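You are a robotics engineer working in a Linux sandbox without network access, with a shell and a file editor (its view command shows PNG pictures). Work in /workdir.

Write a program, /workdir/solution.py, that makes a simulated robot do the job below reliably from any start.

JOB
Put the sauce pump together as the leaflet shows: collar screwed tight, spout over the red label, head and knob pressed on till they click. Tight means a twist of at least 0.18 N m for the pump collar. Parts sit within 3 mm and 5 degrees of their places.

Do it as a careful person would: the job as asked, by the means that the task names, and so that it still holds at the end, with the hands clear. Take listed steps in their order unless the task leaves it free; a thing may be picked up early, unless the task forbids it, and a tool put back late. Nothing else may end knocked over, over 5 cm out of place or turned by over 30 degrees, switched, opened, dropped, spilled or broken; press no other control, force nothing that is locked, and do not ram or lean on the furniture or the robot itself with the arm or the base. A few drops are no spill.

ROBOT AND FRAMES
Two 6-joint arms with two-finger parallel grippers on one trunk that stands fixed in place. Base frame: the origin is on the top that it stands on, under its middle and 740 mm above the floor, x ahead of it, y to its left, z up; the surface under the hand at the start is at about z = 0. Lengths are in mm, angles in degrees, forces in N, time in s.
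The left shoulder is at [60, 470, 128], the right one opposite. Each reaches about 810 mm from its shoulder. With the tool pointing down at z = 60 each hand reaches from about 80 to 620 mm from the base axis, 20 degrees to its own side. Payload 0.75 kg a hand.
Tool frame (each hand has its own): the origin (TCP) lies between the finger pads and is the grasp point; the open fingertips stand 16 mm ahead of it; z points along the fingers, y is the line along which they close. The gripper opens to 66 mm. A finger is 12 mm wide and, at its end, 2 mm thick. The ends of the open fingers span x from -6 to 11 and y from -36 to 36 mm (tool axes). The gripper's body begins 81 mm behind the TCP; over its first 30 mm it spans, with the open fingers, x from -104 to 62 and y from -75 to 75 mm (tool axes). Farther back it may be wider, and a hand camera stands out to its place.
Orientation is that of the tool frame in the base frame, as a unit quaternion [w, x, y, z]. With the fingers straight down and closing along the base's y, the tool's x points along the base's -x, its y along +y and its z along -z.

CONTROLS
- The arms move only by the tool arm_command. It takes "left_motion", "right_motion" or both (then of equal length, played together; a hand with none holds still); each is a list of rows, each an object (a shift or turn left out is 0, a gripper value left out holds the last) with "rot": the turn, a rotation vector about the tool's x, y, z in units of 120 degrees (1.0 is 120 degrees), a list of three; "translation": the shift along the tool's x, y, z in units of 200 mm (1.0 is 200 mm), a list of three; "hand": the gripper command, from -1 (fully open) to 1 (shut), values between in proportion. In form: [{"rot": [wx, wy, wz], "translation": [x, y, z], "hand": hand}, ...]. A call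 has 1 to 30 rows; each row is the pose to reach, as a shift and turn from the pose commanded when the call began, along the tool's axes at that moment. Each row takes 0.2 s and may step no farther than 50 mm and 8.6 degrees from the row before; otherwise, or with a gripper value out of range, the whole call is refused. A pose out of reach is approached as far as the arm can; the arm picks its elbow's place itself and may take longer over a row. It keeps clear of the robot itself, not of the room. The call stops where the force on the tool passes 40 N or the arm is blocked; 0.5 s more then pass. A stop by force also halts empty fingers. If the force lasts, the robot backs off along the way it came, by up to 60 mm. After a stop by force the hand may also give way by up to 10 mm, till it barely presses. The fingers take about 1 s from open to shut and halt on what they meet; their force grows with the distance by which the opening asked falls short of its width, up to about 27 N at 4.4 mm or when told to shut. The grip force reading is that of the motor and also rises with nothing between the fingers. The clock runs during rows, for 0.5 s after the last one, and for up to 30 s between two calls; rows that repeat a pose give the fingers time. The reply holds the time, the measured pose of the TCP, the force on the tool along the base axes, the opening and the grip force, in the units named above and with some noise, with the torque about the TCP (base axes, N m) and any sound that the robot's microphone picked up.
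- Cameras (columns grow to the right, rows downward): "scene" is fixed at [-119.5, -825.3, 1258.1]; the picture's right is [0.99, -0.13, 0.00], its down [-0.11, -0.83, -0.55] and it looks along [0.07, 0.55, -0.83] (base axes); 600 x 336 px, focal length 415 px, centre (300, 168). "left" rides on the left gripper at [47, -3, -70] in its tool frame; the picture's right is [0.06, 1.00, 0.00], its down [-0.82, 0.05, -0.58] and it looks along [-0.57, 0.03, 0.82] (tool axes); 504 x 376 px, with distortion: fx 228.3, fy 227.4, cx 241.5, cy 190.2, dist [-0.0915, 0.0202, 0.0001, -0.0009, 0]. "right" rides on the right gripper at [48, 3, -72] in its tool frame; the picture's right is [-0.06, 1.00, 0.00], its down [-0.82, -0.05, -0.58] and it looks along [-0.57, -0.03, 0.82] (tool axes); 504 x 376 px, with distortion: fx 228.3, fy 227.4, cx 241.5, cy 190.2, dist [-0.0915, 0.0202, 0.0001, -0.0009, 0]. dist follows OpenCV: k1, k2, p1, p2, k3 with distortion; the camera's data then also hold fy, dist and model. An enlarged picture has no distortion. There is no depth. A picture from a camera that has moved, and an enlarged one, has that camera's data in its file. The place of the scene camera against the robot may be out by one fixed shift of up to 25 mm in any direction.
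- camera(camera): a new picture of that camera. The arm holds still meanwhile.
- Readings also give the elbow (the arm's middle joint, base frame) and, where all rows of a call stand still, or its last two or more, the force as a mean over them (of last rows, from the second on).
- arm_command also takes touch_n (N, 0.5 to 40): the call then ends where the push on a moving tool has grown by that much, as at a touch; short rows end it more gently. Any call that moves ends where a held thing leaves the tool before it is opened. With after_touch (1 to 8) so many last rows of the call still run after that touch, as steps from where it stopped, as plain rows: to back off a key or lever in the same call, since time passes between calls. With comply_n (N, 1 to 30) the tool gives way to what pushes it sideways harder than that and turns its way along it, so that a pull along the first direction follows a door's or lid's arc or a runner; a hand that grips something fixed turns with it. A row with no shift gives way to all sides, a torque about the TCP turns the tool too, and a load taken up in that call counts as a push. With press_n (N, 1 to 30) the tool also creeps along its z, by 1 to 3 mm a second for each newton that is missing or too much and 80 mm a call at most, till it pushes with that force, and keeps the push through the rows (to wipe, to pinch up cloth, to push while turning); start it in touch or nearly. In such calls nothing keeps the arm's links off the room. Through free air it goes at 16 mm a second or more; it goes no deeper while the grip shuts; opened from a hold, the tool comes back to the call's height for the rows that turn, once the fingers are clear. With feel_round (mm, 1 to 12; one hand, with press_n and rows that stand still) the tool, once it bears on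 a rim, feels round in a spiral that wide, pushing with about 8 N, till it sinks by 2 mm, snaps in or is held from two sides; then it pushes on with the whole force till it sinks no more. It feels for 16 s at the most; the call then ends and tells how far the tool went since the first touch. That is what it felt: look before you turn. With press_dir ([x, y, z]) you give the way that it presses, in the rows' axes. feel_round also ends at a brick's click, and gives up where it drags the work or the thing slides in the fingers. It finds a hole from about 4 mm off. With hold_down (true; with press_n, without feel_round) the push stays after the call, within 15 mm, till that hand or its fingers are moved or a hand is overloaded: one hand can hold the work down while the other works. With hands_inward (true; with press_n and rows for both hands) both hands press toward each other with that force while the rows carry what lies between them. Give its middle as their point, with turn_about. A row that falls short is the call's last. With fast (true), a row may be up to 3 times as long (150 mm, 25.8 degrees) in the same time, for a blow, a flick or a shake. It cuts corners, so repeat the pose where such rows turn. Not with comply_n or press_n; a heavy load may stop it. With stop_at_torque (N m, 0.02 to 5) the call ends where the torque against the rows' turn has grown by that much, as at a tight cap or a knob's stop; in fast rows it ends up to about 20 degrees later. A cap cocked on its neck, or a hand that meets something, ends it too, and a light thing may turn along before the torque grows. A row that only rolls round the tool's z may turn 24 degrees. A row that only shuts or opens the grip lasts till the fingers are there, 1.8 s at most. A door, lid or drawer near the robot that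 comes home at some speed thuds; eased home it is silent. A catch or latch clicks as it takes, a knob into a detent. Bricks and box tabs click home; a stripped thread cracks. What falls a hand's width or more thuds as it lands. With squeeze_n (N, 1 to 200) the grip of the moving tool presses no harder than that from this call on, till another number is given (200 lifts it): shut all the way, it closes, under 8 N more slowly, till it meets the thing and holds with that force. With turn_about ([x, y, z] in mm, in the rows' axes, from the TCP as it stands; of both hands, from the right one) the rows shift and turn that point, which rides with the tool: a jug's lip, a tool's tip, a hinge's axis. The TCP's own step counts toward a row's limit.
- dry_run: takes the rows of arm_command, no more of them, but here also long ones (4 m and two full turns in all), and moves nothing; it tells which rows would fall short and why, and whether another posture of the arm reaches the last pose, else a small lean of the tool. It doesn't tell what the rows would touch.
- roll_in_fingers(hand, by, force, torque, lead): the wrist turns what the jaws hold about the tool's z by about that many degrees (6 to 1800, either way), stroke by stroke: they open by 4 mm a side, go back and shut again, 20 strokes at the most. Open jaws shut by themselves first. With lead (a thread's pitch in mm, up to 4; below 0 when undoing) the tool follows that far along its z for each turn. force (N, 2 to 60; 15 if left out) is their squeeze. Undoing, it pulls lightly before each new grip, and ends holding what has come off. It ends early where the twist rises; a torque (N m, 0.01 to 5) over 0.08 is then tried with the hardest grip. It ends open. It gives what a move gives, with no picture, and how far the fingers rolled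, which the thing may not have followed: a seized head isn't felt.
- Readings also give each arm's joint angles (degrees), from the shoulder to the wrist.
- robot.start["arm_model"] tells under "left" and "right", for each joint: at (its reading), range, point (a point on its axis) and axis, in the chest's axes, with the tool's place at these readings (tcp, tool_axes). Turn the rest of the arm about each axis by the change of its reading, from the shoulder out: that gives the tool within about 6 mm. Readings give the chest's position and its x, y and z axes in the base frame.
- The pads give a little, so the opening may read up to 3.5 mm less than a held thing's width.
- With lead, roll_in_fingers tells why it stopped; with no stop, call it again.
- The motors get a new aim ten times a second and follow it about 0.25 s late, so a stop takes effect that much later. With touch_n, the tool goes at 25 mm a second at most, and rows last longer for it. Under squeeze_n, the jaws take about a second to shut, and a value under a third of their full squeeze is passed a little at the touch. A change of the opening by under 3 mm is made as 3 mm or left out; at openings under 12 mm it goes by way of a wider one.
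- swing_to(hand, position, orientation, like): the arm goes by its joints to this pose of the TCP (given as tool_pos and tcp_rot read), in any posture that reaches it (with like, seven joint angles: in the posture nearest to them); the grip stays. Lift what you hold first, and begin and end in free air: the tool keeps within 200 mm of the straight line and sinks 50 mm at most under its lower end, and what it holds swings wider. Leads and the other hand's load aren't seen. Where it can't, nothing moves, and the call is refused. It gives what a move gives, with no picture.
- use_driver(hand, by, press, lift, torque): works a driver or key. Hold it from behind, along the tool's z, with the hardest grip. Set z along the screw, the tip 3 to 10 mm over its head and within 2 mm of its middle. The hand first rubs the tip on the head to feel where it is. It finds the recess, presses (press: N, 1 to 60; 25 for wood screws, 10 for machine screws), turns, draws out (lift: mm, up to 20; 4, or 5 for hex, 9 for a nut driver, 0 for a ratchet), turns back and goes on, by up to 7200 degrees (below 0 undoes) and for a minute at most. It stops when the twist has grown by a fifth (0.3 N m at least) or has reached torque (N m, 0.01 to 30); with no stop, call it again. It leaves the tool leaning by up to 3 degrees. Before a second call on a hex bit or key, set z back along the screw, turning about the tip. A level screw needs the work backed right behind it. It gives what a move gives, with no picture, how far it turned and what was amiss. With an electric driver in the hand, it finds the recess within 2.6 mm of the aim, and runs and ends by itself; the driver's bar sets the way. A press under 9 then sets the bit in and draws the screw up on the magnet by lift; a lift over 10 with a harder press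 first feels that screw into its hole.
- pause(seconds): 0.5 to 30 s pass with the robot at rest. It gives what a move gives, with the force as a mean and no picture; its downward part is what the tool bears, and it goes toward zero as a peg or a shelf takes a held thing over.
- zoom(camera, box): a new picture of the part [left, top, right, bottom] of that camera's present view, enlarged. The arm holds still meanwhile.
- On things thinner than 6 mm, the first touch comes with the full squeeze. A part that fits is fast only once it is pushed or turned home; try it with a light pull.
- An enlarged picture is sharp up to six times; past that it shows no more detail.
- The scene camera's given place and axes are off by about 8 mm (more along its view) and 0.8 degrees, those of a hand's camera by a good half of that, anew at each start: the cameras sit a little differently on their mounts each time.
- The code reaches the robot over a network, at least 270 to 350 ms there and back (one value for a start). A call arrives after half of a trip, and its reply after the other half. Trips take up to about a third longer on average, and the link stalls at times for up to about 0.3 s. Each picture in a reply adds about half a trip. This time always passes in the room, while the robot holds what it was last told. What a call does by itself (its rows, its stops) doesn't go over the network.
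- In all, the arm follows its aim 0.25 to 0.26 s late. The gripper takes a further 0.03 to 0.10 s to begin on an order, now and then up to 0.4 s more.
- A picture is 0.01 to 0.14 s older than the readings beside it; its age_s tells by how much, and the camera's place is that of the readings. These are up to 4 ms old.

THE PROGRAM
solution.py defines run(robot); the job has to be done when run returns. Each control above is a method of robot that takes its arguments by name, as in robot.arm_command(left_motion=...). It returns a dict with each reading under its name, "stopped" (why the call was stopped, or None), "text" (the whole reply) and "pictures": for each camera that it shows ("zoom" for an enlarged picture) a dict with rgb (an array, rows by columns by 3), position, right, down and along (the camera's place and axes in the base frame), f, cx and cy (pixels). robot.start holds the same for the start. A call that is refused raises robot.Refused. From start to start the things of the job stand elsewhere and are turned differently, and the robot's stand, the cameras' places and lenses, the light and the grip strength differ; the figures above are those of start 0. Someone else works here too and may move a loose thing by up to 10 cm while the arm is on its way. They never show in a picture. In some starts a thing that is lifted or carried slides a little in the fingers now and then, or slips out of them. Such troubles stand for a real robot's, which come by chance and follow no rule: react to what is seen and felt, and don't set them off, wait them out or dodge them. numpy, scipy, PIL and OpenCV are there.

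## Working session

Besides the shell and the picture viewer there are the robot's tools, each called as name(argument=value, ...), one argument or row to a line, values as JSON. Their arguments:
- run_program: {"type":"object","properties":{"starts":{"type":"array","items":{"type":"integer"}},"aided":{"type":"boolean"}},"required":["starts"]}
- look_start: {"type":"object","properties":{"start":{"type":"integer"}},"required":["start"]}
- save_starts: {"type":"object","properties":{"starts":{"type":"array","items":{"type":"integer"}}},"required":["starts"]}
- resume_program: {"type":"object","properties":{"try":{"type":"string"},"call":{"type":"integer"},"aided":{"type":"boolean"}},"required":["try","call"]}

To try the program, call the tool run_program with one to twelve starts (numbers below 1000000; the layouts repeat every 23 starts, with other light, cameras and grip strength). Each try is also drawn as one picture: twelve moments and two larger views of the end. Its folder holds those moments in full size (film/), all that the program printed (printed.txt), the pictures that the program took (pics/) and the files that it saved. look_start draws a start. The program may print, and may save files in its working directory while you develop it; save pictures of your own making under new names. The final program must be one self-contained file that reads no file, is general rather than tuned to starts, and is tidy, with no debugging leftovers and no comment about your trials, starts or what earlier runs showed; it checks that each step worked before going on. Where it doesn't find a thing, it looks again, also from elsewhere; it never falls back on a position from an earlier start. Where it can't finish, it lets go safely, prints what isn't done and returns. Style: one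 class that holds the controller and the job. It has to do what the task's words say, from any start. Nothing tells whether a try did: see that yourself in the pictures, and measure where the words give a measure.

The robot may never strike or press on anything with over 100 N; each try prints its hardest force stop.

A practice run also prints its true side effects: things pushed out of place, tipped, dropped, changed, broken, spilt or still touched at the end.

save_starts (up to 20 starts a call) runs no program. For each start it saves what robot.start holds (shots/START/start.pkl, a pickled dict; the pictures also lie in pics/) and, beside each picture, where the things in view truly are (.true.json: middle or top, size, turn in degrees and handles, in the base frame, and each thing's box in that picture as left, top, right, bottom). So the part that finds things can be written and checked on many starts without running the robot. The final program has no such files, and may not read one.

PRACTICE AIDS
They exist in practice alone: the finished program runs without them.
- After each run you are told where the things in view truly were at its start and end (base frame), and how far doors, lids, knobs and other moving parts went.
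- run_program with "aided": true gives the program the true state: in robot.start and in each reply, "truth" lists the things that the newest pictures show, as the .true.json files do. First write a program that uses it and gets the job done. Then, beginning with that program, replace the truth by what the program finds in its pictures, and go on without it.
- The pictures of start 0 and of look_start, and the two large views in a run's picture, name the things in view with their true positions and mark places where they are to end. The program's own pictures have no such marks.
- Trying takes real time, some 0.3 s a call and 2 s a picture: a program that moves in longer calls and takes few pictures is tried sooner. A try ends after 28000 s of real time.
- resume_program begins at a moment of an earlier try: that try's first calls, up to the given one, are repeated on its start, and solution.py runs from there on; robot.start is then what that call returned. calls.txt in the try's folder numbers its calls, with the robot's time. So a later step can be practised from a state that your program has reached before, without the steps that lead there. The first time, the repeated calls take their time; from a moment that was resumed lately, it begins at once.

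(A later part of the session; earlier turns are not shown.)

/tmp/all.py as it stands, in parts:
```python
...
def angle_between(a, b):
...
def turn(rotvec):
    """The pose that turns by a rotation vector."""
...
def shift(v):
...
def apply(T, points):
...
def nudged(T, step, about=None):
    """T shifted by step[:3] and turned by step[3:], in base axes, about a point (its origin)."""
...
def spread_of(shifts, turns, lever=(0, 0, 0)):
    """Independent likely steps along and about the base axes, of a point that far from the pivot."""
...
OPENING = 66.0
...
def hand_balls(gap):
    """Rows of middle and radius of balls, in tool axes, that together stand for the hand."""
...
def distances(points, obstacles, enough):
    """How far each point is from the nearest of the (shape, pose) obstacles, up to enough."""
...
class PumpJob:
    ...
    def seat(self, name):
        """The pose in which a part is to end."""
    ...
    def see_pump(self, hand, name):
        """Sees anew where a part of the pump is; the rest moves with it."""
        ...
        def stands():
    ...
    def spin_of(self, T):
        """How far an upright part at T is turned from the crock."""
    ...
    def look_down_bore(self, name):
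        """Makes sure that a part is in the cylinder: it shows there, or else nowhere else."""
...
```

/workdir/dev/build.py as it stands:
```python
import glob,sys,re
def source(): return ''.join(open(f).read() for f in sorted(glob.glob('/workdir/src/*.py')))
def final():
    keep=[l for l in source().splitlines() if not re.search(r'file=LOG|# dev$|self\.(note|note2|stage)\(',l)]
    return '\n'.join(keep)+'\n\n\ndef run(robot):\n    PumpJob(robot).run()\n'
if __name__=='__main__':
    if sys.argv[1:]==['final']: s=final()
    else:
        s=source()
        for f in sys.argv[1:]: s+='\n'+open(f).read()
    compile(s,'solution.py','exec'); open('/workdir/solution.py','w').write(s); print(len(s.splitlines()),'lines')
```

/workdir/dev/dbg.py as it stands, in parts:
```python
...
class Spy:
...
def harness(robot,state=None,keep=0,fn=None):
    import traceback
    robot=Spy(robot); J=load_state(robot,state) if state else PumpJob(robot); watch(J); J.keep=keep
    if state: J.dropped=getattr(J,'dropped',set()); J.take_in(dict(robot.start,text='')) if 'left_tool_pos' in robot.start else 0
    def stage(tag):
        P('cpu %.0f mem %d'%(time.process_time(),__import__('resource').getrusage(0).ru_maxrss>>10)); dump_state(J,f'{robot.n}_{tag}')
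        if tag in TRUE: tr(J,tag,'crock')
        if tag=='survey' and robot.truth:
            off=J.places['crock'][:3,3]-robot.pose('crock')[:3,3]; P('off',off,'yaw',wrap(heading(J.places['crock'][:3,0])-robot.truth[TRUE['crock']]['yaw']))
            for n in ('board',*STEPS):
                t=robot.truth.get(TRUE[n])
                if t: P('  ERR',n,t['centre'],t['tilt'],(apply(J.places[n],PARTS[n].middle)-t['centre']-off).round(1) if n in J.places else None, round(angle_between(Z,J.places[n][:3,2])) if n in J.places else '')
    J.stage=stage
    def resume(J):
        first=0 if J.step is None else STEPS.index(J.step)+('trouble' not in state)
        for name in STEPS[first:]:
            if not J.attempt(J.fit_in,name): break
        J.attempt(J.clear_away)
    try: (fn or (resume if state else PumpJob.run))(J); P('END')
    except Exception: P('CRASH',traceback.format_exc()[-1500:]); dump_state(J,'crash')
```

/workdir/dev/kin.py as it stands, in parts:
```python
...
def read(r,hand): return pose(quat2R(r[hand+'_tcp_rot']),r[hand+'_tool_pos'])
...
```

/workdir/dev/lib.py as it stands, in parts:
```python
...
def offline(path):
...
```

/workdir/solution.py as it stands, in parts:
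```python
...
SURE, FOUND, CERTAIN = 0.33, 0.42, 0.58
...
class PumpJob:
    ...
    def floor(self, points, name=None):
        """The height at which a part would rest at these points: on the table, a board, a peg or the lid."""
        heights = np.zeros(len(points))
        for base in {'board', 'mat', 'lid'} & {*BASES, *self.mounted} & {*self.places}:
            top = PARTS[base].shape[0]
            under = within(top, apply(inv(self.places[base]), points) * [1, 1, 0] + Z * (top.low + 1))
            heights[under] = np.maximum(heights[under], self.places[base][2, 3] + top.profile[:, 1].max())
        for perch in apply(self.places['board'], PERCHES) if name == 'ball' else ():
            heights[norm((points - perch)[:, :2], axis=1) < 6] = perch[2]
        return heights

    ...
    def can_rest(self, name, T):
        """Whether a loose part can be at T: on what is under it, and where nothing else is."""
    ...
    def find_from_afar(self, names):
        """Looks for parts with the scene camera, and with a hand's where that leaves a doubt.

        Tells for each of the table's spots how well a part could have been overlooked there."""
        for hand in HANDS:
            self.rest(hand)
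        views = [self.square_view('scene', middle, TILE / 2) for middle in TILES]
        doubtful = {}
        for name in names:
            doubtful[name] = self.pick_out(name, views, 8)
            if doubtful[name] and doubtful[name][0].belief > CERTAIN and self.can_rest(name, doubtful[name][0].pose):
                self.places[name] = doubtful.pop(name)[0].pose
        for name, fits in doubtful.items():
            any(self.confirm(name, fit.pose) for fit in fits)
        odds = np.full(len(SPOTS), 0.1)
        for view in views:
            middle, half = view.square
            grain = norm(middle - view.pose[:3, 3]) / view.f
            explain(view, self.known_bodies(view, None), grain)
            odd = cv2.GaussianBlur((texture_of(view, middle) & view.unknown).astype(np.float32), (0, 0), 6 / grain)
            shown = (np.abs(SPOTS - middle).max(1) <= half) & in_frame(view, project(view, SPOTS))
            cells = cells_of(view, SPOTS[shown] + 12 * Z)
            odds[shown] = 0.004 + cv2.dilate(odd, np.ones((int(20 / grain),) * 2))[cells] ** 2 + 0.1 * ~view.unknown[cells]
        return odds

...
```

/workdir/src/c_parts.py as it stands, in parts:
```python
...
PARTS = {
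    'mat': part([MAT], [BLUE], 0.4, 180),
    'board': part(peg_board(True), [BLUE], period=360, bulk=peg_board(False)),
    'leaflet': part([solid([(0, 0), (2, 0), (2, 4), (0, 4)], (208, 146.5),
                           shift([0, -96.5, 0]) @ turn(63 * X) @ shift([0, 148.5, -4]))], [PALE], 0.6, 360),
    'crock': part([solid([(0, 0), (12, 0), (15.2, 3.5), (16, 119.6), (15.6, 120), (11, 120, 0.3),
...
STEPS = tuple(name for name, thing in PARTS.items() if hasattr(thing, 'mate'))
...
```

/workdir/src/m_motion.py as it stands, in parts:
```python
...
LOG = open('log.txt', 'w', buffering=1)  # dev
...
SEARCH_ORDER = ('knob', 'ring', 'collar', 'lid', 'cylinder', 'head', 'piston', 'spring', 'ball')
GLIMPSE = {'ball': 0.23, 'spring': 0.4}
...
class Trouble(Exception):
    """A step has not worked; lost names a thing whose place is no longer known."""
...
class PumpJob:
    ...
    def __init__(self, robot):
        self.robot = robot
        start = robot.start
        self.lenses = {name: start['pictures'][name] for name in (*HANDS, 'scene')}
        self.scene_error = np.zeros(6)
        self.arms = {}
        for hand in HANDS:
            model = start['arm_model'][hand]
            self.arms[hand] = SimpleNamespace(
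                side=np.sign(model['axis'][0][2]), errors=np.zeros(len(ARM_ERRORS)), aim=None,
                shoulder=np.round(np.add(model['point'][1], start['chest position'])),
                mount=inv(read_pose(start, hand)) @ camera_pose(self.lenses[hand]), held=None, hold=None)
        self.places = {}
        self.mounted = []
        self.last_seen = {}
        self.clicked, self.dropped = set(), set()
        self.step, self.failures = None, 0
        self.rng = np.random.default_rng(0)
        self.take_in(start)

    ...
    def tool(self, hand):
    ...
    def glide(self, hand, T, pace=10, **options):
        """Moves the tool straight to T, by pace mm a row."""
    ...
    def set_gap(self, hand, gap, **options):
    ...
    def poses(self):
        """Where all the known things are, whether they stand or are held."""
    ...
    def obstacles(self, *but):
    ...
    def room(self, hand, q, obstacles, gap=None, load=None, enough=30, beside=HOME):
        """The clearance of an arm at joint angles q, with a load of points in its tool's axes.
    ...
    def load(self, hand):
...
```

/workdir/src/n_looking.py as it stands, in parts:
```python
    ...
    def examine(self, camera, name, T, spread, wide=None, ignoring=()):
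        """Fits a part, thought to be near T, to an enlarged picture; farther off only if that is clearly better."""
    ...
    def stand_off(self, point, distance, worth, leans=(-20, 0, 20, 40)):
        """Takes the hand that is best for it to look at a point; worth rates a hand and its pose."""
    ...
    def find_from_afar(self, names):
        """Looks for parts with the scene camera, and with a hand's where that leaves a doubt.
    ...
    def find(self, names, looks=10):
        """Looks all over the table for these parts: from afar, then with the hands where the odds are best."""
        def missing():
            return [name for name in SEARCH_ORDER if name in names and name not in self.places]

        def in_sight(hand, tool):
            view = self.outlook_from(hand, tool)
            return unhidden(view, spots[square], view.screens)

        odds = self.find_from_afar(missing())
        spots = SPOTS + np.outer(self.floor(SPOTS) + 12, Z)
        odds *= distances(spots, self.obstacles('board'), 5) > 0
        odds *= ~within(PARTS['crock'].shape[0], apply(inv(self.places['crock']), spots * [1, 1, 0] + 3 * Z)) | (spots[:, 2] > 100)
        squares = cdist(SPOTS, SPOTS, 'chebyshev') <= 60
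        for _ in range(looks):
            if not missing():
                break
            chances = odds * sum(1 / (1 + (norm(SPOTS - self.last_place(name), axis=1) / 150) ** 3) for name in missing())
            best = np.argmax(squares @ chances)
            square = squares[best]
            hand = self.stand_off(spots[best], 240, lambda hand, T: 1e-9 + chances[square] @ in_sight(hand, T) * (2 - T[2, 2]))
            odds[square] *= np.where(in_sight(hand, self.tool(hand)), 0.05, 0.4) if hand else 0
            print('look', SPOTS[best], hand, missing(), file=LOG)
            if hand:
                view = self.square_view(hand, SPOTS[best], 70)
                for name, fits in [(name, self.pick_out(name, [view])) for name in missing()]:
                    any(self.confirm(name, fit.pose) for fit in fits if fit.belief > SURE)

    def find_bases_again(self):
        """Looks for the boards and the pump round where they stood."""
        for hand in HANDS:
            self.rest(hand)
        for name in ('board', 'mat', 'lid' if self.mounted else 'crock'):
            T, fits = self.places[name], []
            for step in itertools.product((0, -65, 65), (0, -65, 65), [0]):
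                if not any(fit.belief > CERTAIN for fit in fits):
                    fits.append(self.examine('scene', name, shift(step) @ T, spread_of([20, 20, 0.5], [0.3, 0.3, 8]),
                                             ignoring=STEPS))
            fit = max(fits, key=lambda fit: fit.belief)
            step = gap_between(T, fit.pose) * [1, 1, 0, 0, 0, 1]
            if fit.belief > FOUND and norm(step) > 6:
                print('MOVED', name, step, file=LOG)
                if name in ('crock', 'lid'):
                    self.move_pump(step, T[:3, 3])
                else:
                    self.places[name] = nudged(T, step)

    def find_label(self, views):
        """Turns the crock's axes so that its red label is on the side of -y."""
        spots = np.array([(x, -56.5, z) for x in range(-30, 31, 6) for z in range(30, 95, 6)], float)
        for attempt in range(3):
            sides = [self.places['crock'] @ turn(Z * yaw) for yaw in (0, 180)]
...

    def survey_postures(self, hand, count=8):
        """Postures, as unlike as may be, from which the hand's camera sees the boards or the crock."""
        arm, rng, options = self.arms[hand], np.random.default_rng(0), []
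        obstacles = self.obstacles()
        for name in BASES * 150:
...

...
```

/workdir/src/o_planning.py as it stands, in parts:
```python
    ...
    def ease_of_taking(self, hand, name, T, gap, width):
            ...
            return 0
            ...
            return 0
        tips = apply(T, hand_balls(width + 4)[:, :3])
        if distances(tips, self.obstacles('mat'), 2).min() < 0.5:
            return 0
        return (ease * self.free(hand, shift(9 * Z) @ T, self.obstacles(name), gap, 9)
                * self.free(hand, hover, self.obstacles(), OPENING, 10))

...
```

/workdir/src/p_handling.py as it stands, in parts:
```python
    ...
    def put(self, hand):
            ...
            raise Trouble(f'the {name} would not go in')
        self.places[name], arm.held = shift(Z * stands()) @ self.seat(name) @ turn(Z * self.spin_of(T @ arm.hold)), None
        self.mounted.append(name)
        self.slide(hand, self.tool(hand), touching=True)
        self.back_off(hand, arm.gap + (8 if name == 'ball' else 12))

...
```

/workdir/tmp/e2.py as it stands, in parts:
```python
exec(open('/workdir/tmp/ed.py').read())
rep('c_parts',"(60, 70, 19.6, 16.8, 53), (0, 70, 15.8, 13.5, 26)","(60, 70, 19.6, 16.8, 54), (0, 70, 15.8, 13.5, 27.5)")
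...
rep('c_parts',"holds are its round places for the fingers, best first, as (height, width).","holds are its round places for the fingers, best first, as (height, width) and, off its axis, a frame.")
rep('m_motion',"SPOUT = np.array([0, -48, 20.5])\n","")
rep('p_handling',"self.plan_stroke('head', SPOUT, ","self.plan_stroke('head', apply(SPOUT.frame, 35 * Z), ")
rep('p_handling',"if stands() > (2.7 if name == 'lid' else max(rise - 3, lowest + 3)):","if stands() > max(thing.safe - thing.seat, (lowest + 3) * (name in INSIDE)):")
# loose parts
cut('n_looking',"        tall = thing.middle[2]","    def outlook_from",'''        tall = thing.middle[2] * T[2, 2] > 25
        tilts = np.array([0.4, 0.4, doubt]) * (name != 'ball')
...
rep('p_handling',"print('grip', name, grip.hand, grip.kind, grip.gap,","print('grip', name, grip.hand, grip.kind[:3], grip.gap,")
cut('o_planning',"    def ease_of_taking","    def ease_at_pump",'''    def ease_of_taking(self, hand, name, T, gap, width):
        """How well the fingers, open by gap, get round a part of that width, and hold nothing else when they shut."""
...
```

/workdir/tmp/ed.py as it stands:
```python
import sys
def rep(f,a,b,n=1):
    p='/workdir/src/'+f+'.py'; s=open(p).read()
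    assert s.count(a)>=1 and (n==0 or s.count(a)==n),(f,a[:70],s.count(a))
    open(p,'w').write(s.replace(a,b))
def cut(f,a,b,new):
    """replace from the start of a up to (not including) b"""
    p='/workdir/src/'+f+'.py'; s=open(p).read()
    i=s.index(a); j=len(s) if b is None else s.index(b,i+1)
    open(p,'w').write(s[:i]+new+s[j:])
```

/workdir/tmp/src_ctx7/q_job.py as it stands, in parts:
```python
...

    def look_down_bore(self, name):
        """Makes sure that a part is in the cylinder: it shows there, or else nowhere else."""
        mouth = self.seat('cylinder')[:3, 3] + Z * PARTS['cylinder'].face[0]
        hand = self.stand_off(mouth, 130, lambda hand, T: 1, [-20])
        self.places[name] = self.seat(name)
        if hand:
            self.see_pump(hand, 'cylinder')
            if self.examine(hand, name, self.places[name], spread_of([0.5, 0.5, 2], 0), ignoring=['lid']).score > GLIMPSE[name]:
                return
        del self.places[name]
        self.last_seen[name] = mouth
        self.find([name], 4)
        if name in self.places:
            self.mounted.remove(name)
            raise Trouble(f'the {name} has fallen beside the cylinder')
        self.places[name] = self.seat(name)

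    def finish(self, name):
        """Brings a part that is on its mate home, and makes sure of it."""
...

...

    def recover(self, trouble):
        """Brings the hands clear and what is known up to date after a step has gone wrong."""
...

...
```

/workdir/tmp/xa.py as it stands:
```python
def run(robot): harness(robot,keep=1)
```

```bash
cd /workdir && cat > tmp/e3.py <<'EOF'
exec(open('/workdir/tmp/ed.py').read())
rep('o_planning',"""        tips = apply(T, hand_balls(width + 4)[:, :3])
        if distances(tips, self.obstacles('mat'), 2).min() < 0.5:
            return 0
""","""        for shut, obstacles in ((width - 2, self.obstacles(name)), (width + 5, self.obstacles())):
            if distances(apply(T, hand_balls(shut)[:, :3]), obstacles, 2).min() < 1.5:
                return 0
""")
cut('q_job',"    def look_down_bore","    def finish",'''    def look_down_bore(self, name):
        """Makes sure that a part is in the cylinder: it shows there, or else nowhere else."""
        mouth = self.seat('cylinder')[:3, 3] + Z * PARTS['cylinder'].face[0]
        for leans in ([-20], [-25, -15]):
            hand = self.stand_off(mouth, 130, lambda hand, T: self.rng.uniform(1, len(leans)), leans)
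            self.places[name] = self.seat(name)
            if hand:
                self.see_pump(hand, 'cylinder')
                if self.examine(hand, name, self.places[name], spread_of([0.5, 0.5, 2], 0), ignoring=['lid']).score > GLIMPSE[name]:
                    return
        self.forget(name)
        self.find([name], 4)
        if name in self.places:
            raise Trouble(f'the {name} has fallen beside the cylinder')
        self.mount(name, self.seat(name))

''')
cut('q_job',"    def recover","    def survey",'''    def forget(self, name):
        """Gives up the place of a part, so that it is looked for again."""
        self.last_seen[name] = self.places.pop(name)[:3, 3]
        if name in self.mounted:
            self.mounted.remove(name)

    def mount(self, name, T):
        """Notes that a part has been let go at T, over its mate."""
        self.places[name] = shift(Z * (T[2, 3] - PARTS[name].seat)) @ self.seat(name) @ turn(Z * self.spin_of(T))
        self.mounted.append(name)

    def lose_hold(self, hand):
        """Notes where a part that has slipped out of the fingers may be."""
        arm = self.arms[hand]
        name, T, arm.held = arm.held, self.tool(hand) @ arm.hold, None
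        self.dropped.add(name)
        self.last_seen[name] = T[:3, 3]
        if norm((T - self.seat(name))[:2, 3]) < 6:
            self.mount(name, shift(Z * (PARTS[name].entry - T[2, 3])) @ T)
        self.set_gap(hand, OPENING)

    def recover(self):
        """Brings the hands clear and what is known up to date after a step has gone wrong."""
        for hand, arm in self.arms.items():
            self.set_gap(hand, 0 if arm.held else min(arm.gap + 10, OPENING))
            if arm.held and arm.gap < 4:
                self.lose_hold(hand)
            if self.room(hand, arm.q, self.obstacles(), load=self.load(hand)) < 10:
                self.glide(hand, shift(30 * Z) @ self.tool(hand) if arm.held else self.tool(hand) @ shift(-40 * Z))
        lost = getattr(self.trouble, 'lost', None)
        if lost in STEPS and lost in self.places:
            self.forget(lost)
        if lost:
            self.find_bases_again()
        self.trouble = None

    def attempt(self, action, step=None):
        """Tries an action some times, setting right in between what has gone wrong. Tells whether it worked."""
        self.step = step
        for self.failures in range(8):
            try:
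                if self.trouble:
                    self.recover()
                action()
                self.stage(step or action.__name__)
                return True
            except (Trouble, ValueError, self.robot.Refused) as error:
                self.trouble = error
                print('TROUBLE', error, '' if isinstance(error, Trouble) else __import__('traceback').format_exc()[-900:], file=LOG)
                self.stage('trouble')
        print(f'Given up: {self.trouble}.')
        return False

''')
rep('m_motion',"self.step, self.failures = None, 0","self.step, self.trouble, self.failures = None, None, 0")
rep('p_handling',"""        self.places[name], arm.held = shift(Z * stands()) @ self.seat(name) @ turn(Z * self.spin_of(T @ arm.hold)), None
        self.mounted.append(name)
""","""        self.mount(name, self.tool(hand) @ arm.hold)
        arm.held = None
""")
rep('n_looking',"""                else:
                    self.places[name] = nudged(T, step)
""","""                else:
                    self.places[name] = nudged(T, step)
                    for loose in {*STEPS} & {*self.places} - {*self.mounted}:
                        if norm((self.places[loose] - T)[:2, 3]) < PARTS[name].radius:
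                            self.forget(loose)
""")
rep('n_looking',"""        def missing():
            return [name for name in SEARCH_ORDER if name in names and name not in self.places]
""","""        def missing(wanted=names):
            return [name for name in SEARCH_ORDER if name in wanted and name not in self.poses()]
""")
rep('n_looking',"odds = self.find_from_afar(missing())","odds = self.find_from_afar(missing(STEPS))")
EOF
python3 tmp/e3.py && sed -i "s/if state: J.dropped=getattr(J,'dropped',set());/if state: J.trouble=getattr(J,'trouble',None); J.dropped=getattr(J,'dropped',set());/" dev/dbg.py && python3 tmp/bench.py ball,head,piston,ring 1 0 2>&1 | sed 's/ l(0,[0-9.]*,0)[0-9]* 0.9[0-9]//g' | cut -c1-150
```

```text
L 0 bal r(0,11.5,0)35 0.97; pis r(15,64,0)34 0.87; rin r(0,10.5,0)48 0.97; hea l(-30,18,0)48 0.77
L 1 bal; pis l(15,64,0)34 0.87; rin l(-15,10.5,0)48 0.85; hea l(-60,6,0)48 0.55
L 2 bal; pis l(15,64,0)34 0.86; rin l(-15,10.5,0)48 0.83; hea l(90,16,0)31 0.46
L 3 bal r(0,11.5,0)35 0.97; pis l(30,64,0)34 0.77; rin r(0,10.5,0)48 0.97; hea r(-30,18,0)48 0.74
L 4 bal; pis r(15,64,0)34 0.89; rin; hea l(90,6,0)48 0.45
L 5 bal; pis l(-90,44,3.5)34 0.30; rin l(0,10.5,0)48 0.88; hea l(-75,6,0)48 0.51
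L 6 bal; pis; rin; hea
L 7 bal; pis l(15,64,0)34 0.86; rin l(-15,10.5,0)48 0.83; hea l(60,6,3.5)48 0.43
L 8 bal; pis l(0,64,0)34 0.88; rin; hea l(-60,6,0)48 0.55
L 9 bal; pis; rin; hea l(-60,6,0)48 0.54
L 10 bal l(0,11.5,0)35 0.86; pis; rin; hea l(60,6,3.5)38 0.28
L 11 bal; pis l(-60,44,0)34 0.49; rin; hea
L 12 bal l(0,11.5,3.5)35 0.24; pis l(0,64,0)34 0.86; rin l(0,10.5,0)48 0.83; hea l(-15,18,0)48 0.83
L 13 bal; pis; rin; hea l(-75,6,0)48 0.49
L 14 bal l(-30,11.5,0)35 0.78; pis; rin; hea
L 15 bal; pis r(0,64,0)34 0.98; rin l(-15,10.5,0)48 0.82; hea l(75,6,0)48 0.42
L 16 bal; pis; rin; hea l(-75,6,0)48 0.50
L 17 bal r(0,11.5,0)35 0.97; pis r(0,64,0)34 0.96; rin r(0,10.5,0)48 0.96; hea l(90,16,3.5)31 0.31
L 18 bal; pis; rin; hea l(90,16,3.5)21 0.30
L 19 bal; pis; rin; hea l(-60,6,0)48 0.54
L 20 bal; pis l(-60,64,0)34 0.60; rin; hea l(-60,6,0)48 0.54
L 21 bal NONE; pis; rin; hea l(75,6,0)48 0.51
```

```bash
cd /workdir && cat > tmp/g6.py <<'EOF'
import sys,time,re; sys.path.insert(0,'dev')
from lib import *
states={}
for f in sorted(glob.glob('runs/0[2-9]*/state_*_survey.pkl')+glob.glob('runs/0[2-9]*/state_*_found.pkl')):
    states[int(re.search(r'start(\d+)',f)[1])%23]=f
for L,f in sorted(states.items()):
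    J=offline(f)
    if 'ball' in J.places:
        B=inv(J.places['board'])@J.places['ball']; t=J.truth.get('valve ball')
        print(L,f[5:16],B[:3,3].round(1),'tilt',round(angle_between(Z,B[:3,2])),t and t['foot_top_z'])
EOF
python3 tmp/g6.py; sed -n '/def lose_hold/,/def survey/p' src/q_job.py | head -20
```

```text
0 034_start69 [-17.5 -67.8   8. ] tilt 0 [8.0, 23.0]
1 026_start24 [-26.9 -82.1   8. ] tilt 0 [8.0, 23.0]
2 035_start71 [-36.5 -69.3   8. ] tilt 0 [8.0, 23.0]
3 035_start72 [-61.4 -71.5  15.4] tilt 0 [16.0, 31.0]
4 029_start27 [-51.  -12.    8.3] tilt 0 [8.0, 23.0]
5 034_start51 [ -6.8 -86.5   8. ] tilt 0 [8.0, 23.0]
6 023_start6/ [-36.3 -63.7   7.9] tilt 0 [8.0, 23.0]
7 034_start53 [-27.9 -71.3   8. ] tilt 0 [8.0, 23.0]
8 034_start54 [-62.2 -72.3  15.5] tilt 0 [16.0, 31.0]
9 034_start55 [-61.8 -71.9  15.9] tilt 0 [16.0, 31.0]
10 035_start56 [-62.4 -72.7  15.5] tilt 0 [16.0, 31.0]
11 035_start57 [-62.4 -72.4  15.5] tilt 0 [16.0, 31.0]
12 026_start35 [ 37.8 -71.7   8.1] tilt 9 [5.0, 26.0]
13 026_start36 [-28.  -55.5   8. ] tilt 0 [8.0, 23.0]
14 029_start37 [-59.6   3.7  16.6] tilt 33 [18.0, 33.0]
15 035_start61 [  14.7 -103.6    8. ] tilt 2 [7.0, 24.0]
16 035_start62 [-62.1 -72.   15.5] tilt 0 [16.0, 31.0]
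17 035_start63 [-31.9 -66.8   8.1] tilt 0 [8.0, 23.0]
18 035_start64 [-53.2 -45.1   8. ] tilt 0 [8.0, 23.0]
19 035_start65 [-55.3 -44.    8. ] tilt 0 [8.0, 23.0]
20 035_start66 [-32.8 -69.3   8. ] tilt 0 [8.0, 23.0]
21 029_start44 [-67.2 -67.3   8. ] tilt 0 [16.0, 31.0]
    def lose_hold(self, hand):
        """Notes where a part that has slipped out of the fingers may be."""
        arm = self.arms[hand]
        name, T, arm.held = arm.held, self.tool(hand) @ arm.hold, None
        self.dropped.add(name)
        self.last_seen[name] = T[:3, 3]
        if norm((T - self.seat(name))[:2, 3]) < 6:
            self.mount(name, shift(Z * (PARTS[name].entry - T[2, 3])) @ T)
        self.set_gap(hand, OPENING)

    def recover(self):
        """Brings the hands clear and what is known up to date after a step has gone wrong."""
        for hand, arm in self.arms.items():
            self.set_gap(hand, 0 if arm.held else min(arm.gap + 10, OPENING))
            if arm.held and arm.gap < 4:
                self.lose_hold(hand)
            if self.room(hand, arm.q, self.obstacles(), load=self.load(hand)) < 10:
                self.glide(hand, shift(30 * Z) @ self.tool(hand) if arm.held else self.tool(hand) @ shift(-40 * Z))
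        lost = getattr(self.trouble, 'lost', None)
        if lost in STEPS and lost in self.places:
```

```bash
cd /workdir && cat > tmp/e4.py <<'EOF'
exec(open('/workdir/tmp/ed.py').read())
rep('n_looking',"axis=1) < 6] = perch[2]","axis=1) < 11] = perch[2]")
rep('n_looking',"""            if doubtful[name] and doubtful[name][0].belief > CERTAIN and self.can_rest(name, doubtful[name][0].pose):
                self.places[name] = doubtful.pop(name)[0].pose
""","""            for fit in doubtful[name][:self.failures < 2]:
                if fit.belief > CERTAIN and self.can_rest(name, fit.pose):
                    self.places[name] = doubtful.pop(name)[0].pose
""")
rep('q_job',"""        for leans in ([-20], [-25, -15]):
            hand = self.stand_off(mouth, 130, lambda hand, T: self.rng.uniform(1, len(leans)), leans)
""","""        for variety in (0, 1):
            hand = self.stand_off(mouth, 130, lambda hand, T: 1 + variety * self.rng.uniform(), [-20])
""")
EOF
python3 tmp/e4.py && python3 dev/build.py dev/dbg.py tmp/xa.py && cp solution.py tmp/sol_038.py && python3 -m pyflakes solution.py 2>/dev/null | head; df -h /workdir | tail -1; du -sh runs
```

```text
2191 lines
/dev/vda        252G  7.6G   74G  10% /
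6.1G	runs
```

run_program(
  starts=[95,79,80,89,83,90,91,70,86,87],
  aided=true,
)

```text
start 95: the program crashed; ended at 365 s after 186 calls; force stops 0; side effects: sauce pump lid is still touched; picture: runs/038_start95/film.png
truly, at the start (base frame, mm): sauce crock middle [88.0, -110.0, 60.0], turned 50.0 degrees; crock lid middle [-206.0, -235.0, 23.0], turned 43.0 degrees; pump cylinder middle [320.0, -52.0, 64.0], turned -15.0 degrees; pump spring middle [46.0, 70.0, 31.0], turned 8.0 degrees; pump piston middle [188.0, 347.0, 43.0], turned -176.0 degrees; portion ring middle [235.0, 63.0, 15.0], turned -108.0 degrees; pump collar middle [-78.0, -319.0, 21.0], turned 109.0 degrees; spout head middle [266.0, 127.0, 28.0], turned 45.0 degrees; pump knob middle [-64.0, -146.0, 9.0], turned 10.0 degrees; blue peg board middle [205.0, 120.0, 27.0], turned 45.0 degrees; glass cloth middle [326.0, 383.0, 24.0], its own corners [[303.0, 286.0, 13.0], [243.0, 407.0, 1.0], [336.0, 401.0, 58.0], [478.0, 349.0, 2.0]], 25% lying open
truly, at the end (base frame, mm): sauce crock middle [125.0, -161.0, 60.0], turned 51.0 degrees; crock lid middle [101.0, -182.0, 151.0], turned 50.0 degrees; pump cylinder middle [320.0, -52.0, 64.0], turned -15.0 degrees; valve ball middle [212.0, 25.0, 23.0], turned 45.0 degrees; pump spring middle [46.0, 70.0, 31.0], turned 8.0 degrees; pump piston middle [188.0, 347.0, 43.0], turned -176.0 degrees; portion ring middle [235.0, 63.0, 15.0], turned -108.0 degrees; pump collar middle [-78.0, -319.0, 21.0], turned 109.0 degrees; spout head middle [266.0, 127.0, 28.0], turned 45.0 degrees; pump knob middle [-64.0, -146.0, 9.0], turned 10.0 degrees; glass cloth middle [326.0, 383.0, 24.0], its own corners [[303.0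, 286.0, 13.0], [243.0, 407.0, 1.0], [336.0, 401.0, 58.0], [478.0, 349.0, 2.0]], 25% lying open; blue lid board middle [-177.0, -266.0, 8.0], turned 43.0 degrees; blue peg board middle [205.0, 120.0, 27.0], turned 45.0 degrees; sauce pump leaflet middle [-303.0, 9.0, 133.0], turned 41.0 degrees
^^^^^^^^^^^
  File "solution.py", line 1855, in put
    T = self.offer(hand)
  File "solution.py", line 1839, in offer
    self.see_pump(hand, thing.mate)
    ~~~~~~~~~~~~~^^^^^^^^^^^^^^^^^^
  File "solution.py", line 1741, in see_pump
    raise Trouble(f'the {name} is not where it was', 'crock')
<run_path>.Trouble: the crock is not where it was

During handling of the above exception, another exception occurred:

Traceback (most recent call last):
  File "solution.py", line 2188, in harness
    try: (fn or (resume if state else PumpJob.run))(J); P('END')
         ~~~~~~~~~~~~~~~~~~~~~~~~~~~~~~~~~~~~~~~~~~^^^
  File "solution.py", line 2120, in run
    while to_do and self.attempt(self.fit_in, to_do[0]):
                    ~~~~~~~~~~~~^^^^^^^^^^^^^^^^^^^^^^^
  File "solution.py", line 2103, in attempt
    self.stage('trouble')
    ~~~~~~~~~~^^^^^^^^^^^
  File "solution.py", line 2175, in stage
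    P('cpu %.0f mem %d'%(time.process_time(),__import__('resource').getrusage(0).ru_maxrss>>10)); dump_state(J,f'{robot.n}_{tag}')
                                                                                                  ~~~~~~~~~~^^^^^^^^^^^^^^^^^^^^^^
  File "solution.py", line 2146, in dump_state
    pickle.dump((d,J.robot.truth,J.robot.n),open(f'state_{tag}.pkl','wb')); P('STATE',tag,'call',J.robot.n)
    ~~~~~~~~~~~^^^^^^^^^^^^^^^^^^^^^^^^^^^^^^^^^^^^^^^^^^^^^^^^^^^^^^^^^^^
_pickle.PicklingError: Can't pickle <class '<run_path>.Trouble'>: import of module '<run_path>' failed

During handling of the above exception, another exception occurred:

Traceback (most recent call last):
  File "solution.py", line 2191, in run
    def run(robot): harness(robot,keep=1)
                    ~~~~~~~^^^^^^^^^^^^^^
  File "solution.py", line 2189, in harness
    except Exception: P('CRASH',traceback.format_exc()[-1500:]); dump_state(J,'crash')
                                                                 ~~~~~~~~~~^^^^^^^^^^^
  File "solution.py", line 2146, in dump_state
    pickle.dump((d,J.robot.truth,J.robot.n),open(f'state_{tag}.pkl','wb')); P('STATE',tag,'call',J.robot.n)
    ~~~~~~~~~~~^^^^^^^^^^^^^^^^^^^^^^^^^^^^^^^^^^^^^^^^^^^^^^^^^^^^^^^^^^^
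_pickle.PicklingError: Can't pickle <class '<run_path>.Trouble'>: import of module '<run_path>' failed

start 79: the program ran to its end; ended at 1551 s after 720 calls; force stops 0; side effects: none; picture: runs/038_start79/film.png
truly, at the start (base frame, mm): sauce crock middle [159.0, 30.0, 60.0], turned 48.0 degrees; crock lid middle [-161.0, -201.0, 23.0], turned 61.0 degrees; pump cylinder middle [80.0, 297.0, 64.0], turned -159.0 degrees; valve ball middle [283.0, 96.0, 23.0], turned 45.0 degrees; pump spring middle [78.0, 168.0, 31.0], turned 156.0 degrees; pump piston middle [235.0, 312.0, 51.0], turned 19.0 degrees; portion ring middle [305.0, 147.0, 15.0], turned -67.0 degrees; pump collar middle [63.0, -123.0, 13.0], turned 35.0 degrees; spout head middle [284.0, 253.0, 18.0], turned 60.0 degrees; pump knob middle [-53.0, -239.0, 17.0], turned -29.0 degrees; glass cloth middle [397.0, 453.0, 24.0], its own corners [[373.0, 357.0, 13.0], [314.0, 478.0, 1.0], [406.0, 472.0, 58.0], [549.0, 420.0, 2.0]], 25% lying open; blue peg board middle [276.0, 191.0, 27.0], turned 45.0 degrees
truly, at the end (base frame, mm): sauce crock middle [159.0, 31.0, 60.0], turned 48.0 degrees; crock lid middle [159.0, 31.0, 127.0], turned 48.0 degrees; valve ball middle [159.0, 31.0, 42.0], turned -76.0 degrees; pump spring middle [158.0, 32.0, 90.0], turned 69.0 degrees; pump piston middle [159.0, 31.0, 158.0], turned -68.0 degrees; portion ring middle [158.0, 31.0, 162.0], turned -155.0 degrees; pump collar middle [159.0, 31.0, 142.0], turned -130.0 degrees; spout head middle [181.0, 11.0, 208.0], turned 48.0 degrees; pump knob middle [158.0, 31.0, 228.0], turned 63.0 degrees; glass cloth middle [397.0, 453.0, 24.0], its own corners [[373.0, 357.0, 13.0],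 [314.0, 478.0, 1.0], [406.0, 472.0, 58.0], [549.0, 420.0, 2.0]], 25% lying open; blue peg board middle [276.0, 191.0, 27.0], turned 45.0 degrees
The pump is put together.

start 80: the program ran to its end; ended at 1484 s after 701 calls; force stops 0; side effects: none; picture: runs/038_start80/film.png
truly, at the start (base frame, mm): sauce crock middle [165.0, 71.0, 60.0], turned 40.0 degrees; crock lid middle [-144.0, -184.0, 23.0], turned 46.0 degrees; pump cylinder middle [382.0, 362.0, 64.0], turned -32.0 degrees; valve ball middle [318.0, 132.0, 23.0], turned 45.0 degrees; pump spring middle [100.0, 243.0, 31.0], turned 116.0 degrees; pump piston middle [42.0, 290.0, 43.0], turned 104.0 degrees; portion ring middle [348.0, 157.0, 15.0], turned -40.0 degrees; pump collar middle [12.0, -218.0, 21.0], turned -114.0 degrees; spout head middle [372.0, 233.0, 28.0], turned 45.0 degrees; pump knob middle [-106.0, -336.0, 17.0], turned -153.0 degrees; blue peg board middle [311.0, 226.0, 27.0], turned 45.0 degrees; glass cloth middle [432.0, 489.0, 24.0], its own corners [[409.0, 392.0, 13.0], [349.0, 513.0, 1.0], [442.0, 507.0, 58.0], [584.0, 455.0, 2.0]], 25% lying open
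truly, at the end (base frame, mm): sauce crock middle [166.0, 70.0, 60.0], turned 39.0 degrees; crock lid middle [166.0, 70.0, 127.0], turned 40.0 degrees; pump cylinder middle [166.0, 70.0, 87.0], turned -89.0 degrees; valve ball middle [166.0, 70.0, 42.0], turned -7.0 degrees; pump spring middle [166.0, 70.0, 90.0], turned 31.0 degrees; pump piston middle [166.0, 70.0, 158.0], turned 23.0 degrees; portion ring middle [166.0, 70.0, 162.0], turned -120.0 degrees; pump collar middle [166.0, 70.0, 142.0], turned -54.0 degrees; spout head middle [185.0, 47.0, 208.0], turned 41.0 degrees; pump knob middle [166.0, 70.0, 228.0], turned -114.0 degrees; glass cloth middle [432.0, 489.0, 24.0], its own corners [[409.0, 392.0, 13.0], [349.0, 513.0, 1.0], [442.0, 507.0, 58.0], [584.0, 455.0, 2.0]], 25% lying open; blue peg board middle [311.0, 227.0, 27.0], turned 45.0 degrees
The pump is put together.

start 89: the program ran to its end; ended at 1792 s after 823 calls; force stops 0; side effects: none; picture: runs/038_start89/film.png
truly, at the start (base frame, mm): sauce crock middle [231.0, 35.0, 60.0], turned 25.0 degrees; crock lid middle [-83.0, -153.0, 23.0], turned 47.0 degrees; pump cylinder middle [116.0, 220.0, 64.0], turned 130.0 degrees; valve ball middle [372.0, 190.0, 16.0], turned 140.0 degrees; pump spring middle [161.0, 171.0, 31.0], turned 1.0 degrees; pump piston middle [471.0, 373.0, 10.0], turned -35.0 degrees; portion ring middle [303.0, 218.0, 15.0], turned 45.0 degrees; pump collar middle [-48.0, -340.0, 18.0], turned 112.0 degrees; spout head middle [342.0, 267.0, 18.0], turned 5.0 degrees; blue peg board middle [346.0, 262.0, 27.0], turned 45.0 degrees; glass cloth middle [468.0, 524.0, 24.0], its own corners [[444.0, 428.0, 13.0], [384.0, 549.0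, 1.0], [477.0, 543.0, 58.0], [620.0, 490.0, 2.0]], 25% lying open
truly, at the end (base frame, mm): sauce crock middle [233.0, 34.0, 60.0], turned 16.0 degrees; crock lid middle [233.0, 34.0, 127.0], turned -164.0 degrees; pump cylinder middle [233.0, 35.0, 87.0], turned -123.0 degrees; valve ball middle [233.0, 35.0, 42.0], turned 60.0 degrees; pump spring middle [232.0, 34.0, 90.0], turned -73.0 degrees; pump piston middle [233.0, 34.0, 158.0], turned 49.0 degrees; portion ring middle [233.0, 34.0, 162.0], turned -43.0 degrees; pump collar middle [233.0, 34.0, 142.0], turned -47.0 degrees; spout head middle [241.0, 5.0, 208.0], turned 16.0 degrees; pump knob middle [233.0, 35.0, 228.0], turned -170.0 degrees; glass cloth middle [468.0, 524.0, 24.0], its own corners [[444.0, 428.0, 13.0], [384.0, 549.0, 1.0], [477.0, 543.0, 58.0], [620.0, 490.0, 2.0]], 25% lying open; blue peg board middle [347.0, 262.0, 27.0], turned 45.0 degrees
The pump is put together.

start 83: the program ran to its end; ended at 1405 s after 709 calls; force stops 0; side effects: none; picture: runs/038_start83/film.png
truly, at the start (base frame, mm): sauce crock middle [214.0, 76.0, 60.0], turned 23.0 degrees; crock lid middle [-93.0, -177.0, 23.0], turned 57.0 degrees; pump cylinder middle [401.0, 397.0, 64.0], turned -165.0 degrees; valve ball middle [298.0, 219.0, 26.0], turned -38.0 degrees; pump spring middle [377.0, 93.0, 31.0], turned 149.0 degrees; pump piston middle [210.0, 358.0, 43.0], turned -26.0 degrees; portion ring middle [401.0, 200.0, 15.0], turned 138.0 degrees; pump collar middle [44.0, -291.0, 18.0], turned 152.0 degrees; spout head middle [408.0, 268.0, 28.0], turned 45.0 degrees; pump knob middle [103.0, -341.0, 9.0], turned 35.0 degrees; blue peg board middle [346.0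, 262.0, 27.0], turned 45.0 degrees; glass cloth middle [468.0, 524.0, 24.0], its own corners [[444.0, 428.0, 13.0], [384.0, 549.0, 1.0], [477.0, 543.0, 58.0], [620.0, 490.0, 2.0]], 25% lying open
truly, at the end (base frame, mm): sauce crock middle [214.0, 76.0, 60.0], turned 23.0 degrees; crock lid middle [214.0, 76.0, 127.0], turned -156.0 degrees; pump cylinder middle [215.0, 77.0, 87.0], turned -6.0 degrees; valve ball middle [215.0, 77.0, 42.0], turned -102.0 degrees; pump spring middle [215.0, 76.0, 90.0], turned 73.0 degrees; pump piston middle [215.0, 76.0, 158.0], turned -97.0 degrees; portion ring middle [215.0, 76.0, 162.0], turned 72.0 degrees; pump collar middle [214.0, 76.0, 142.0], turned -118.0 degrees; spout head middle [227.0, 48.0, 208.0], turned 24.0 degrees; pump knob middle [215.0, 76.0, 228.0], turned 148.0 degrees; glass cloth middle [468.0, 524.0, 24.0], its own corners [[444.0, 428.0, 13.0], [384.0, 549.0, 1.0], [477.0, 543.0, 58.0], [620.0, 490.0, 2.0]], 25% lying open; blue peg board middle [347.0, 262.0, 27.0], turned 45.0 degrees
The pump is put together.

start 90: the program ran to its end; ended at 1699 s after 763 calls; force stops 0; side effects: none; picture: runs/038_start90/film.png
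truly, at the start (base frame, mm): sauce crock middle [179.0, 6.0, 60.0], turned 46.0 degrees; crock lid middle [-151.0, -176.0, 23.0], turned 48.0 degrees; pump cylinder middle [90.0, 350.0, 64.0], turned 65.0 degrees; valve ball middle [298.0, 90.0, 23.0], turned 47.0 degrees; pump spring middle [181.0, -146.0, 31.0], turned 131.0 degrees; pump piston middle [73.0, 249.0, 43.0], turned -105.0 degrees; portion ring middle [245.0, 139.0, 15.0], turned 47.0 degrees; pump collar middle [23.0, -209.0, 19.0], turned 68.0 degrees; spout head middle [321.0, 194.0, 18.0], turned 45.0 degrees; pump knob middle [-90.0, -336.0, 17.0], turned -141.0 degrees; glass cloth middle [397.0, 453.0, 24.0], its own corners [[373.0, 357.0, 13.0], [314.0, 478.0, 1.0], [406.0, 472.0, 58.0], [549.0, 420.0, 2.0]], 25% lying open; blue peg board middle [287.0, 184.0, 27.0], turned 47.0 degrees
truly, at the end (base frame, mm): sauce crock middle [179.0, 5.0, 60.0], turned 43.0 degrees; crock lid middle [179.0, 5.0, 127.0], turned 43.0 degrees; pump cylinder middle [179.0, 5.0, 87.0], turned 179.0 degrees; valve ball middle [179.0, 5.0, 42.0], turned 164.0 degrees; pump piston middle [179.0, 4.0, 158.0], turned -180.0 degrees; portion ring middle [179.0, 4.0, 162.0], turned -43.0 degrees; pump collar middle [179.0, 5.0, 142.0], turned 120.0 degrees; spout head middle [199.0, -18.0, 208.0], turned 42.0 degrees; pump knob middle [179.0, 4.0, 228.0], turned -8.0 degrees; glass cloth middle [397.0, 453.0, 24.0], its own corners [[373.0, 357.0, 13.0], [314.0, 478.0, 1.0], [406.0, 472.0, 58.0], [549.0, 420.0, 2.0]], 25% lying open; blue peg board middle [286.0, 186.0, 27.0], turned 47.0 degrees
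The pump is put together.

start 91: the program ran to its end; ended at 1326 s after 683 calls; force stops 0; side effects: none; picture: runs/038_start91/film.png
truly, at the start (base frame, mm): sauce crock middle [100.0, -66.0, 60.0], turned 44.0 degrees; crock lid middle [-223.0, -258.0, 23.0], turned 45.0 degrees; pump cylinder middle [250.0, 265.0, 64.0], turned 95.0 degrees; valve ball middle [212.0, 25.0, 23.0], turned 45.0 degrees; pump spring middle [299.0, -19.0, 31.0], turned 64.0 degrees; portion ring middle [178.0, 59.0, 15.0], turned -132.0 degrees; pump collar middle [-68.0, -304.0, 21.0], turned -68.0 degrees; spout head middle [247.0, 134.0, 18.0], turned 147.0 degrees; pump knob middle [-210.0, -498.0, 9.0], turned 153.0 degrees; blue peg board middle [205.0, 120.0, 27.0], turned 45.0 degrees; glass cloth middle [326.0, 383.0, 24.0], its own corners [[303.0, 286.0, 13.0], [243.0, 407.0, 1.0], [336.0, 401.0, 58.0], [478.0, 349.0, 2.0]], 25% lying open
truly, at the end (base frame, mm): sauce crock middle [100.0, -68.0, 60.0], turned 43.0 degrees; crock lid middle [100.0, -67.0, 127.0], turned 43.0 degrees; pump cylinder middle [100.0, -67.0, 87.0], turned 3.0 degrees; valve ball middle [100.0, -67.0, 42.0], turned 157.0 degrees; pump spring middle [100.0, -68.0, 90.0], turned 149.0 degrees; pump piston middle [100.0, -67.0, 158.0], turned -44.0 degrees; portion ring middle [100.0, -67.0, 162.0], turned -133.0 degrees; pump collar middle [100.0, -67.0, 142.0], turned 5.0 degrees; spout head middle [121.0, -89.0, 209.0], turned 43.0 degrees; pump knob middle [100.0, -68.0, 229.0], turned -120.0 degrees; glass cloth middle [326.0, 383.0, 24.0], its own corners [[303.0, 286.0, 13.0], [243.0, 407.0, 1.0], [336.0, 401.0, 58.0], [478.0, 349.0, 2.0]],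 25% lying open
The pump is put together.

start 70: the program ran to its end; ended at 1481 s after 706 calls; force stops 0; side effects: none; picture: runs/038_start70/film.png
truly, at the start (base frame, mm): sauce crock middle [191.0, -6.0, 60.0], turned 45.0 degrees; crock lid middle [-142.0, -234.0, 23.0], turned 122.0 degrees; pump cylinder middle [408.0, 328.0, 64.0], turned 47.0 degrees; valve ball middle [315.0, 114.0, 16.0], turned -8.0 degrees; pump spring middle [154.0, 281.0, 31.0], turned 1.0 degrees; pump piston middle [122.0, 111.0, 43.0], turned -141.0 degrees; portion ring middle [232.0, 147.0, 15.0], turned 45.0 degrees; pump collar middle [-2.0, -332.0, 13.0], turned 169.0 degrees; spout head middle [313.0, 206.0, 18.0], turned 161.0 degrees; pump knob middle [-11.0, -137.0, 9.0], turned 49.0 degrees; blue peg board middle [276.0, 191.0, 27.0], turned 45.0 degrees; glass cloth middle [397.0, 453.0, 24.0], its own corners [[373.0, 357.0, 13.0], [314.0, 478.0, 1.0], [406.0, 472.0, 58.0], [549.0, 420.0, 2.0]], 25% lying open
truly, at the end (base frame, mm): sauce crock middle [192.0, -4.0, 60.0], turned 44.0 degrees; crock lid middle [192.0, -4.0, 127.0], turned 44.0 degrees; valve ball middle [192.0, -4.0, 42.0], turned -48.0 degrees; pump spring middle [192.0, -4.0, 90.0], turned 121.0 degrees; pump piston middle [192.0, -4.0, 158.0], turned -69.0 degrees; portion ring middle [192.0, -4.0, 162.0], turned 42.0 degrees; pump collar middle [192.0, -4.0, 142.0], turned 128.0 degrees; spout head middle [212.0, -26.0, 208.0], turned 43.0 degrees; pump knob middle [192.0, -4.0, 228.0], turned -28.0 degrees; glass cloth middle [397.0, 453.0, 24.0], its own corners [[373.0, 357.0, 13.0], [314.0, 478.0, 1.0], [406.0, 472.0, 58.0], [549.0, 420.0, 2.0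]], 25% lying open; blue peg board middle [276.0, 191.0, 27.0], turned 45.0 degrees
The pump is put together.

start 86: the program crashed; ended at 454 s after 258 calls; force stops 0; side effects: none; picture: runs/038_start86/film.png
truly, at the start (base frame, mm): sauce crock middle [90.0, -115.0, 60.0], turned 139.0 degrees; crock lid middle [-240.0, -296.0, 23.0], turned 54.0 degrees; pump cylinder middle [286.0, 178.0, 72.0], turned -64.0 degrees; valve ball middle [231.0, 56.0, 16.0], turned -80.0 degrees; pump spring middle [96.0, 227.0, 12.0], turned -134.0 degrees; portion ring middle [163.0, 82.0, 15.0], turned 45.0 degrees; pump collar middle [-134.0, -368.0, 21.0], turned -61.0 degrees; spout head middle [230.0, 144.0, 18.0], turned -34.0 degrees; pump knob middle [-69.0, -203.0, 9.0], turned -128.0 degrees; blue peg board middle [208.0, 126.0, 27.0], turned 45.0 degrees; glass cloth middle [326.0, 383.0, 24.0], its own corners [[303.0, 286.0, 13.0], [243.0, 407.0, 1.0], [336.0, 401.0, 58.0], [478.0, 349.0, 2.0]], 25% lying open
truly, at the end (base frame, mm): sauce crock middle [90.0, -115.0, 60.0], turned 139.0 degrees; crock lid middle [91.0, -115.0, 127.0], turned 139.0 degrees; pump cylinder middle [286.0, 178.0, 72.0], turned -64.0 degrees; valve ball middle [231.0, 56.0, 16.0], turned -80.0 degrees; pump spring middle [96.0, 227.0, 12.0], turned -134.0 degrees; pump piston middle [146.0, -18.0, 43.0], turned 110.0 degrees; portion ring middle [163.0, 82.0, 15.0], turned 45.0 degrees; pump collar middle [-134.0, -368.0, 21.0], turned -61.0 degrees; spout head middle [230.0, 144.0, 18.0], turned -34.0 degrees; pump knob middle [-69.0, -203.0, 9.0], turned -128.0 degrees; glass cloth middle [326.0, 383.0, 24.0], its own corners [[303.0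, 286.0, 13.0], [243.0, 407.0, 1.0], [336.0, 401.0, 58.0], [478.0, 349.0, 2.0]], 25% lying open; blue lid board middle [-206.0, -321.0, 8.0], turned 54.0 degrees; blue peg board middle [208.0, 126.0, 27.0], turned 45.0 degrees
Traceback (most recent call last):
  File "solution.py", line 2097, in attempt
    action()
    ~~~~~~^^
  File "solution.py", line 2049, in fit_in
    self.finish(name)
    ~~~~~~~~~~~^^^^^^
  File "solution.py", line 2029, in finish
    raise Trouble(f'the {name} is not home')
<run_path>.Trouble: the lid is not home

During handling of the above exception, another exception occurred:

Traceback (most recent call last):
  File "solution.py", line 2188, in harness
    try: (fn or (resume if state else PumpJob.run))(J); P('END')
         ~~~~~~~~~~~~~~~~~~~~~~~~~~~~~~~~~~~~~~~~~~^^^
  File "solution.py", line 2120, in run
    while to_do and self.attempt(self.fit_in, to_do[0]):
                    ~~~~~~~~~~~~^^^^^^^^^^^^^^^^^^^^^^^
  File "solution.py", line 2103, in attempt
    self.stage('trouble')
    ~~~~~~~~~~^^^^^^^^^^^
  File "solution.py", line 2175, in stage
    P('cpu %.0f mem %d'%(time.process_time(),__import__('resource').getrusage(0).ru_maxrss>>10)); dump_state(J,f'{robot.n}_{tag}')
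                                                                                                  ~~~~~~~~~~^^^^^^^^^^^^^^^^^^^^^^
  File "solution.py", line 2146, in dump_state
    pickle.dump((d,J.robot.truth,J.robot.n),open(f'state_{tag}.pkl','wb')); P('STATE',tag,'call',J.robot.n)
    ~~~~~~~~~~~^^^^^^^^^^^^^^^^^^^^^^^^^^^^^^^^^^^^^^^^^^^^^^^^^^^^^^^^^^^
_pickle.PicklingError: Can't pickle <class '<run_path>.Trouble'>: import of module '<run_path>' failed

During handling of the above exception, another exception occurred:

Traceback (most recent call last):
  File "solution.py", line 2191, in run
    def run(robot): harness(robot,keep=1)
                    ~~~~~~~^^^^^^^^^^^^^^
  File "solution.py", line 2189, in harness
    except Exception: P('CRASH',traceback.format_exc()[-1500:]); dump_state(J,'crash')
                                                                 ~~~~~~~~~~^^^^^^^^^^^
  File "solution.py", line 2146, in dump_state
    pickle.dump((d,J.robot.truth,J.robot.n),open(f'state_{tag}.pkl','wb')); P('STATE',tag,'call',J.robot.n)
    ~~~~~~~~~~~^^^^^^^^^^^^^^^^^^^^^^^^^^^^^^^^^^^^^^^^^^^^^^^^^^^^^^^^^^^
_pickle.PicklingError: Can't pickle <class '<run_path>.Trouble'>: import of module '<run_path>' failed

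start 87: the program ran to its end; ended at 1513 s after 727 calls; force stops 0; side effects: none; picture: runs/038_start87/film.png
truly, at the start (base frame, mm): sauce crock middle [168.0, 12.0, 60.0], turned 37.0 degrees; crock lid middle [-131.0, -147.0, 23.0], turned 44.0 degrees; pump cylinder middle [75.0, 131.0, 64.0], turned 42.0 degrees; valve ball middle [305.0, 157.0, 16.0], turned 31.0 degrees; pump spring middle [240.0, 110.0, 12.0], turned -47.0 degrees; pump piston middle [405.0, 87.0, 43.0], turned 159.0 degrees; portion ring middle [267.0, 182.0, 15.0], turned 45.0 degrees; pump collar middle [50.0, -143.0, 13.0], turned -50.0 degrees; spout head middle [283.0, 249.0, 18.0], turned 35.0 degrees; pump knob middle [-17.0, -316.0, 9.0], turned 149.0 degrees; blue peg board middle [311.0, 226.0, 27.0], turned 45.0 degrees; glass cloth middle [432.0, 489.0, 24.0], its own corners [[409.0, 392.0, 13.0], [349.0, 513.0, 1.0], [442.0, 507.0, 58.0], [584.0, 455.0, 2.0]], 25% lying open
truly, at the end (base frame, mm): sauce crock middle [168.0, 12.0, 60.0], turned 40.0 degrees; crock lid middle [168.0, 12.0, 127.0], turned 40.0 degrees; pump cylinder middle [168.0, 12.0, 87.0], turned 158.0 degrees; valve ball middle [168.0, 12.0, 42.0], turned -139.0 degrees; pump spring middle [168.0, 12.0, 90.0], turned 39.0 degrees; portion ring middle [168.0, 12.0, 162.0], turned -96.0 degrees; pump collar middle [168.0, 12.0, 142.0], turned 13.0 degrees; spout head middle [188.0, -11.0, 208.0], turned 40.0 degrees; pump knob middle [168.0, 12.0, 228.0], turned 144.0 degrees; glass cloth middle [432.0, 489.0, 24.0], its own corners [[409.0, 392.0, 13.0], [349.0, 513.0, 1.0], [442.0, 507.0, 58.0], [584.0, 455.0, 2.0]], 25% lying open; blue peg board middle [310.0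, 228.0, 27.0], turned 45.0 degrees
The pump is put together.
```

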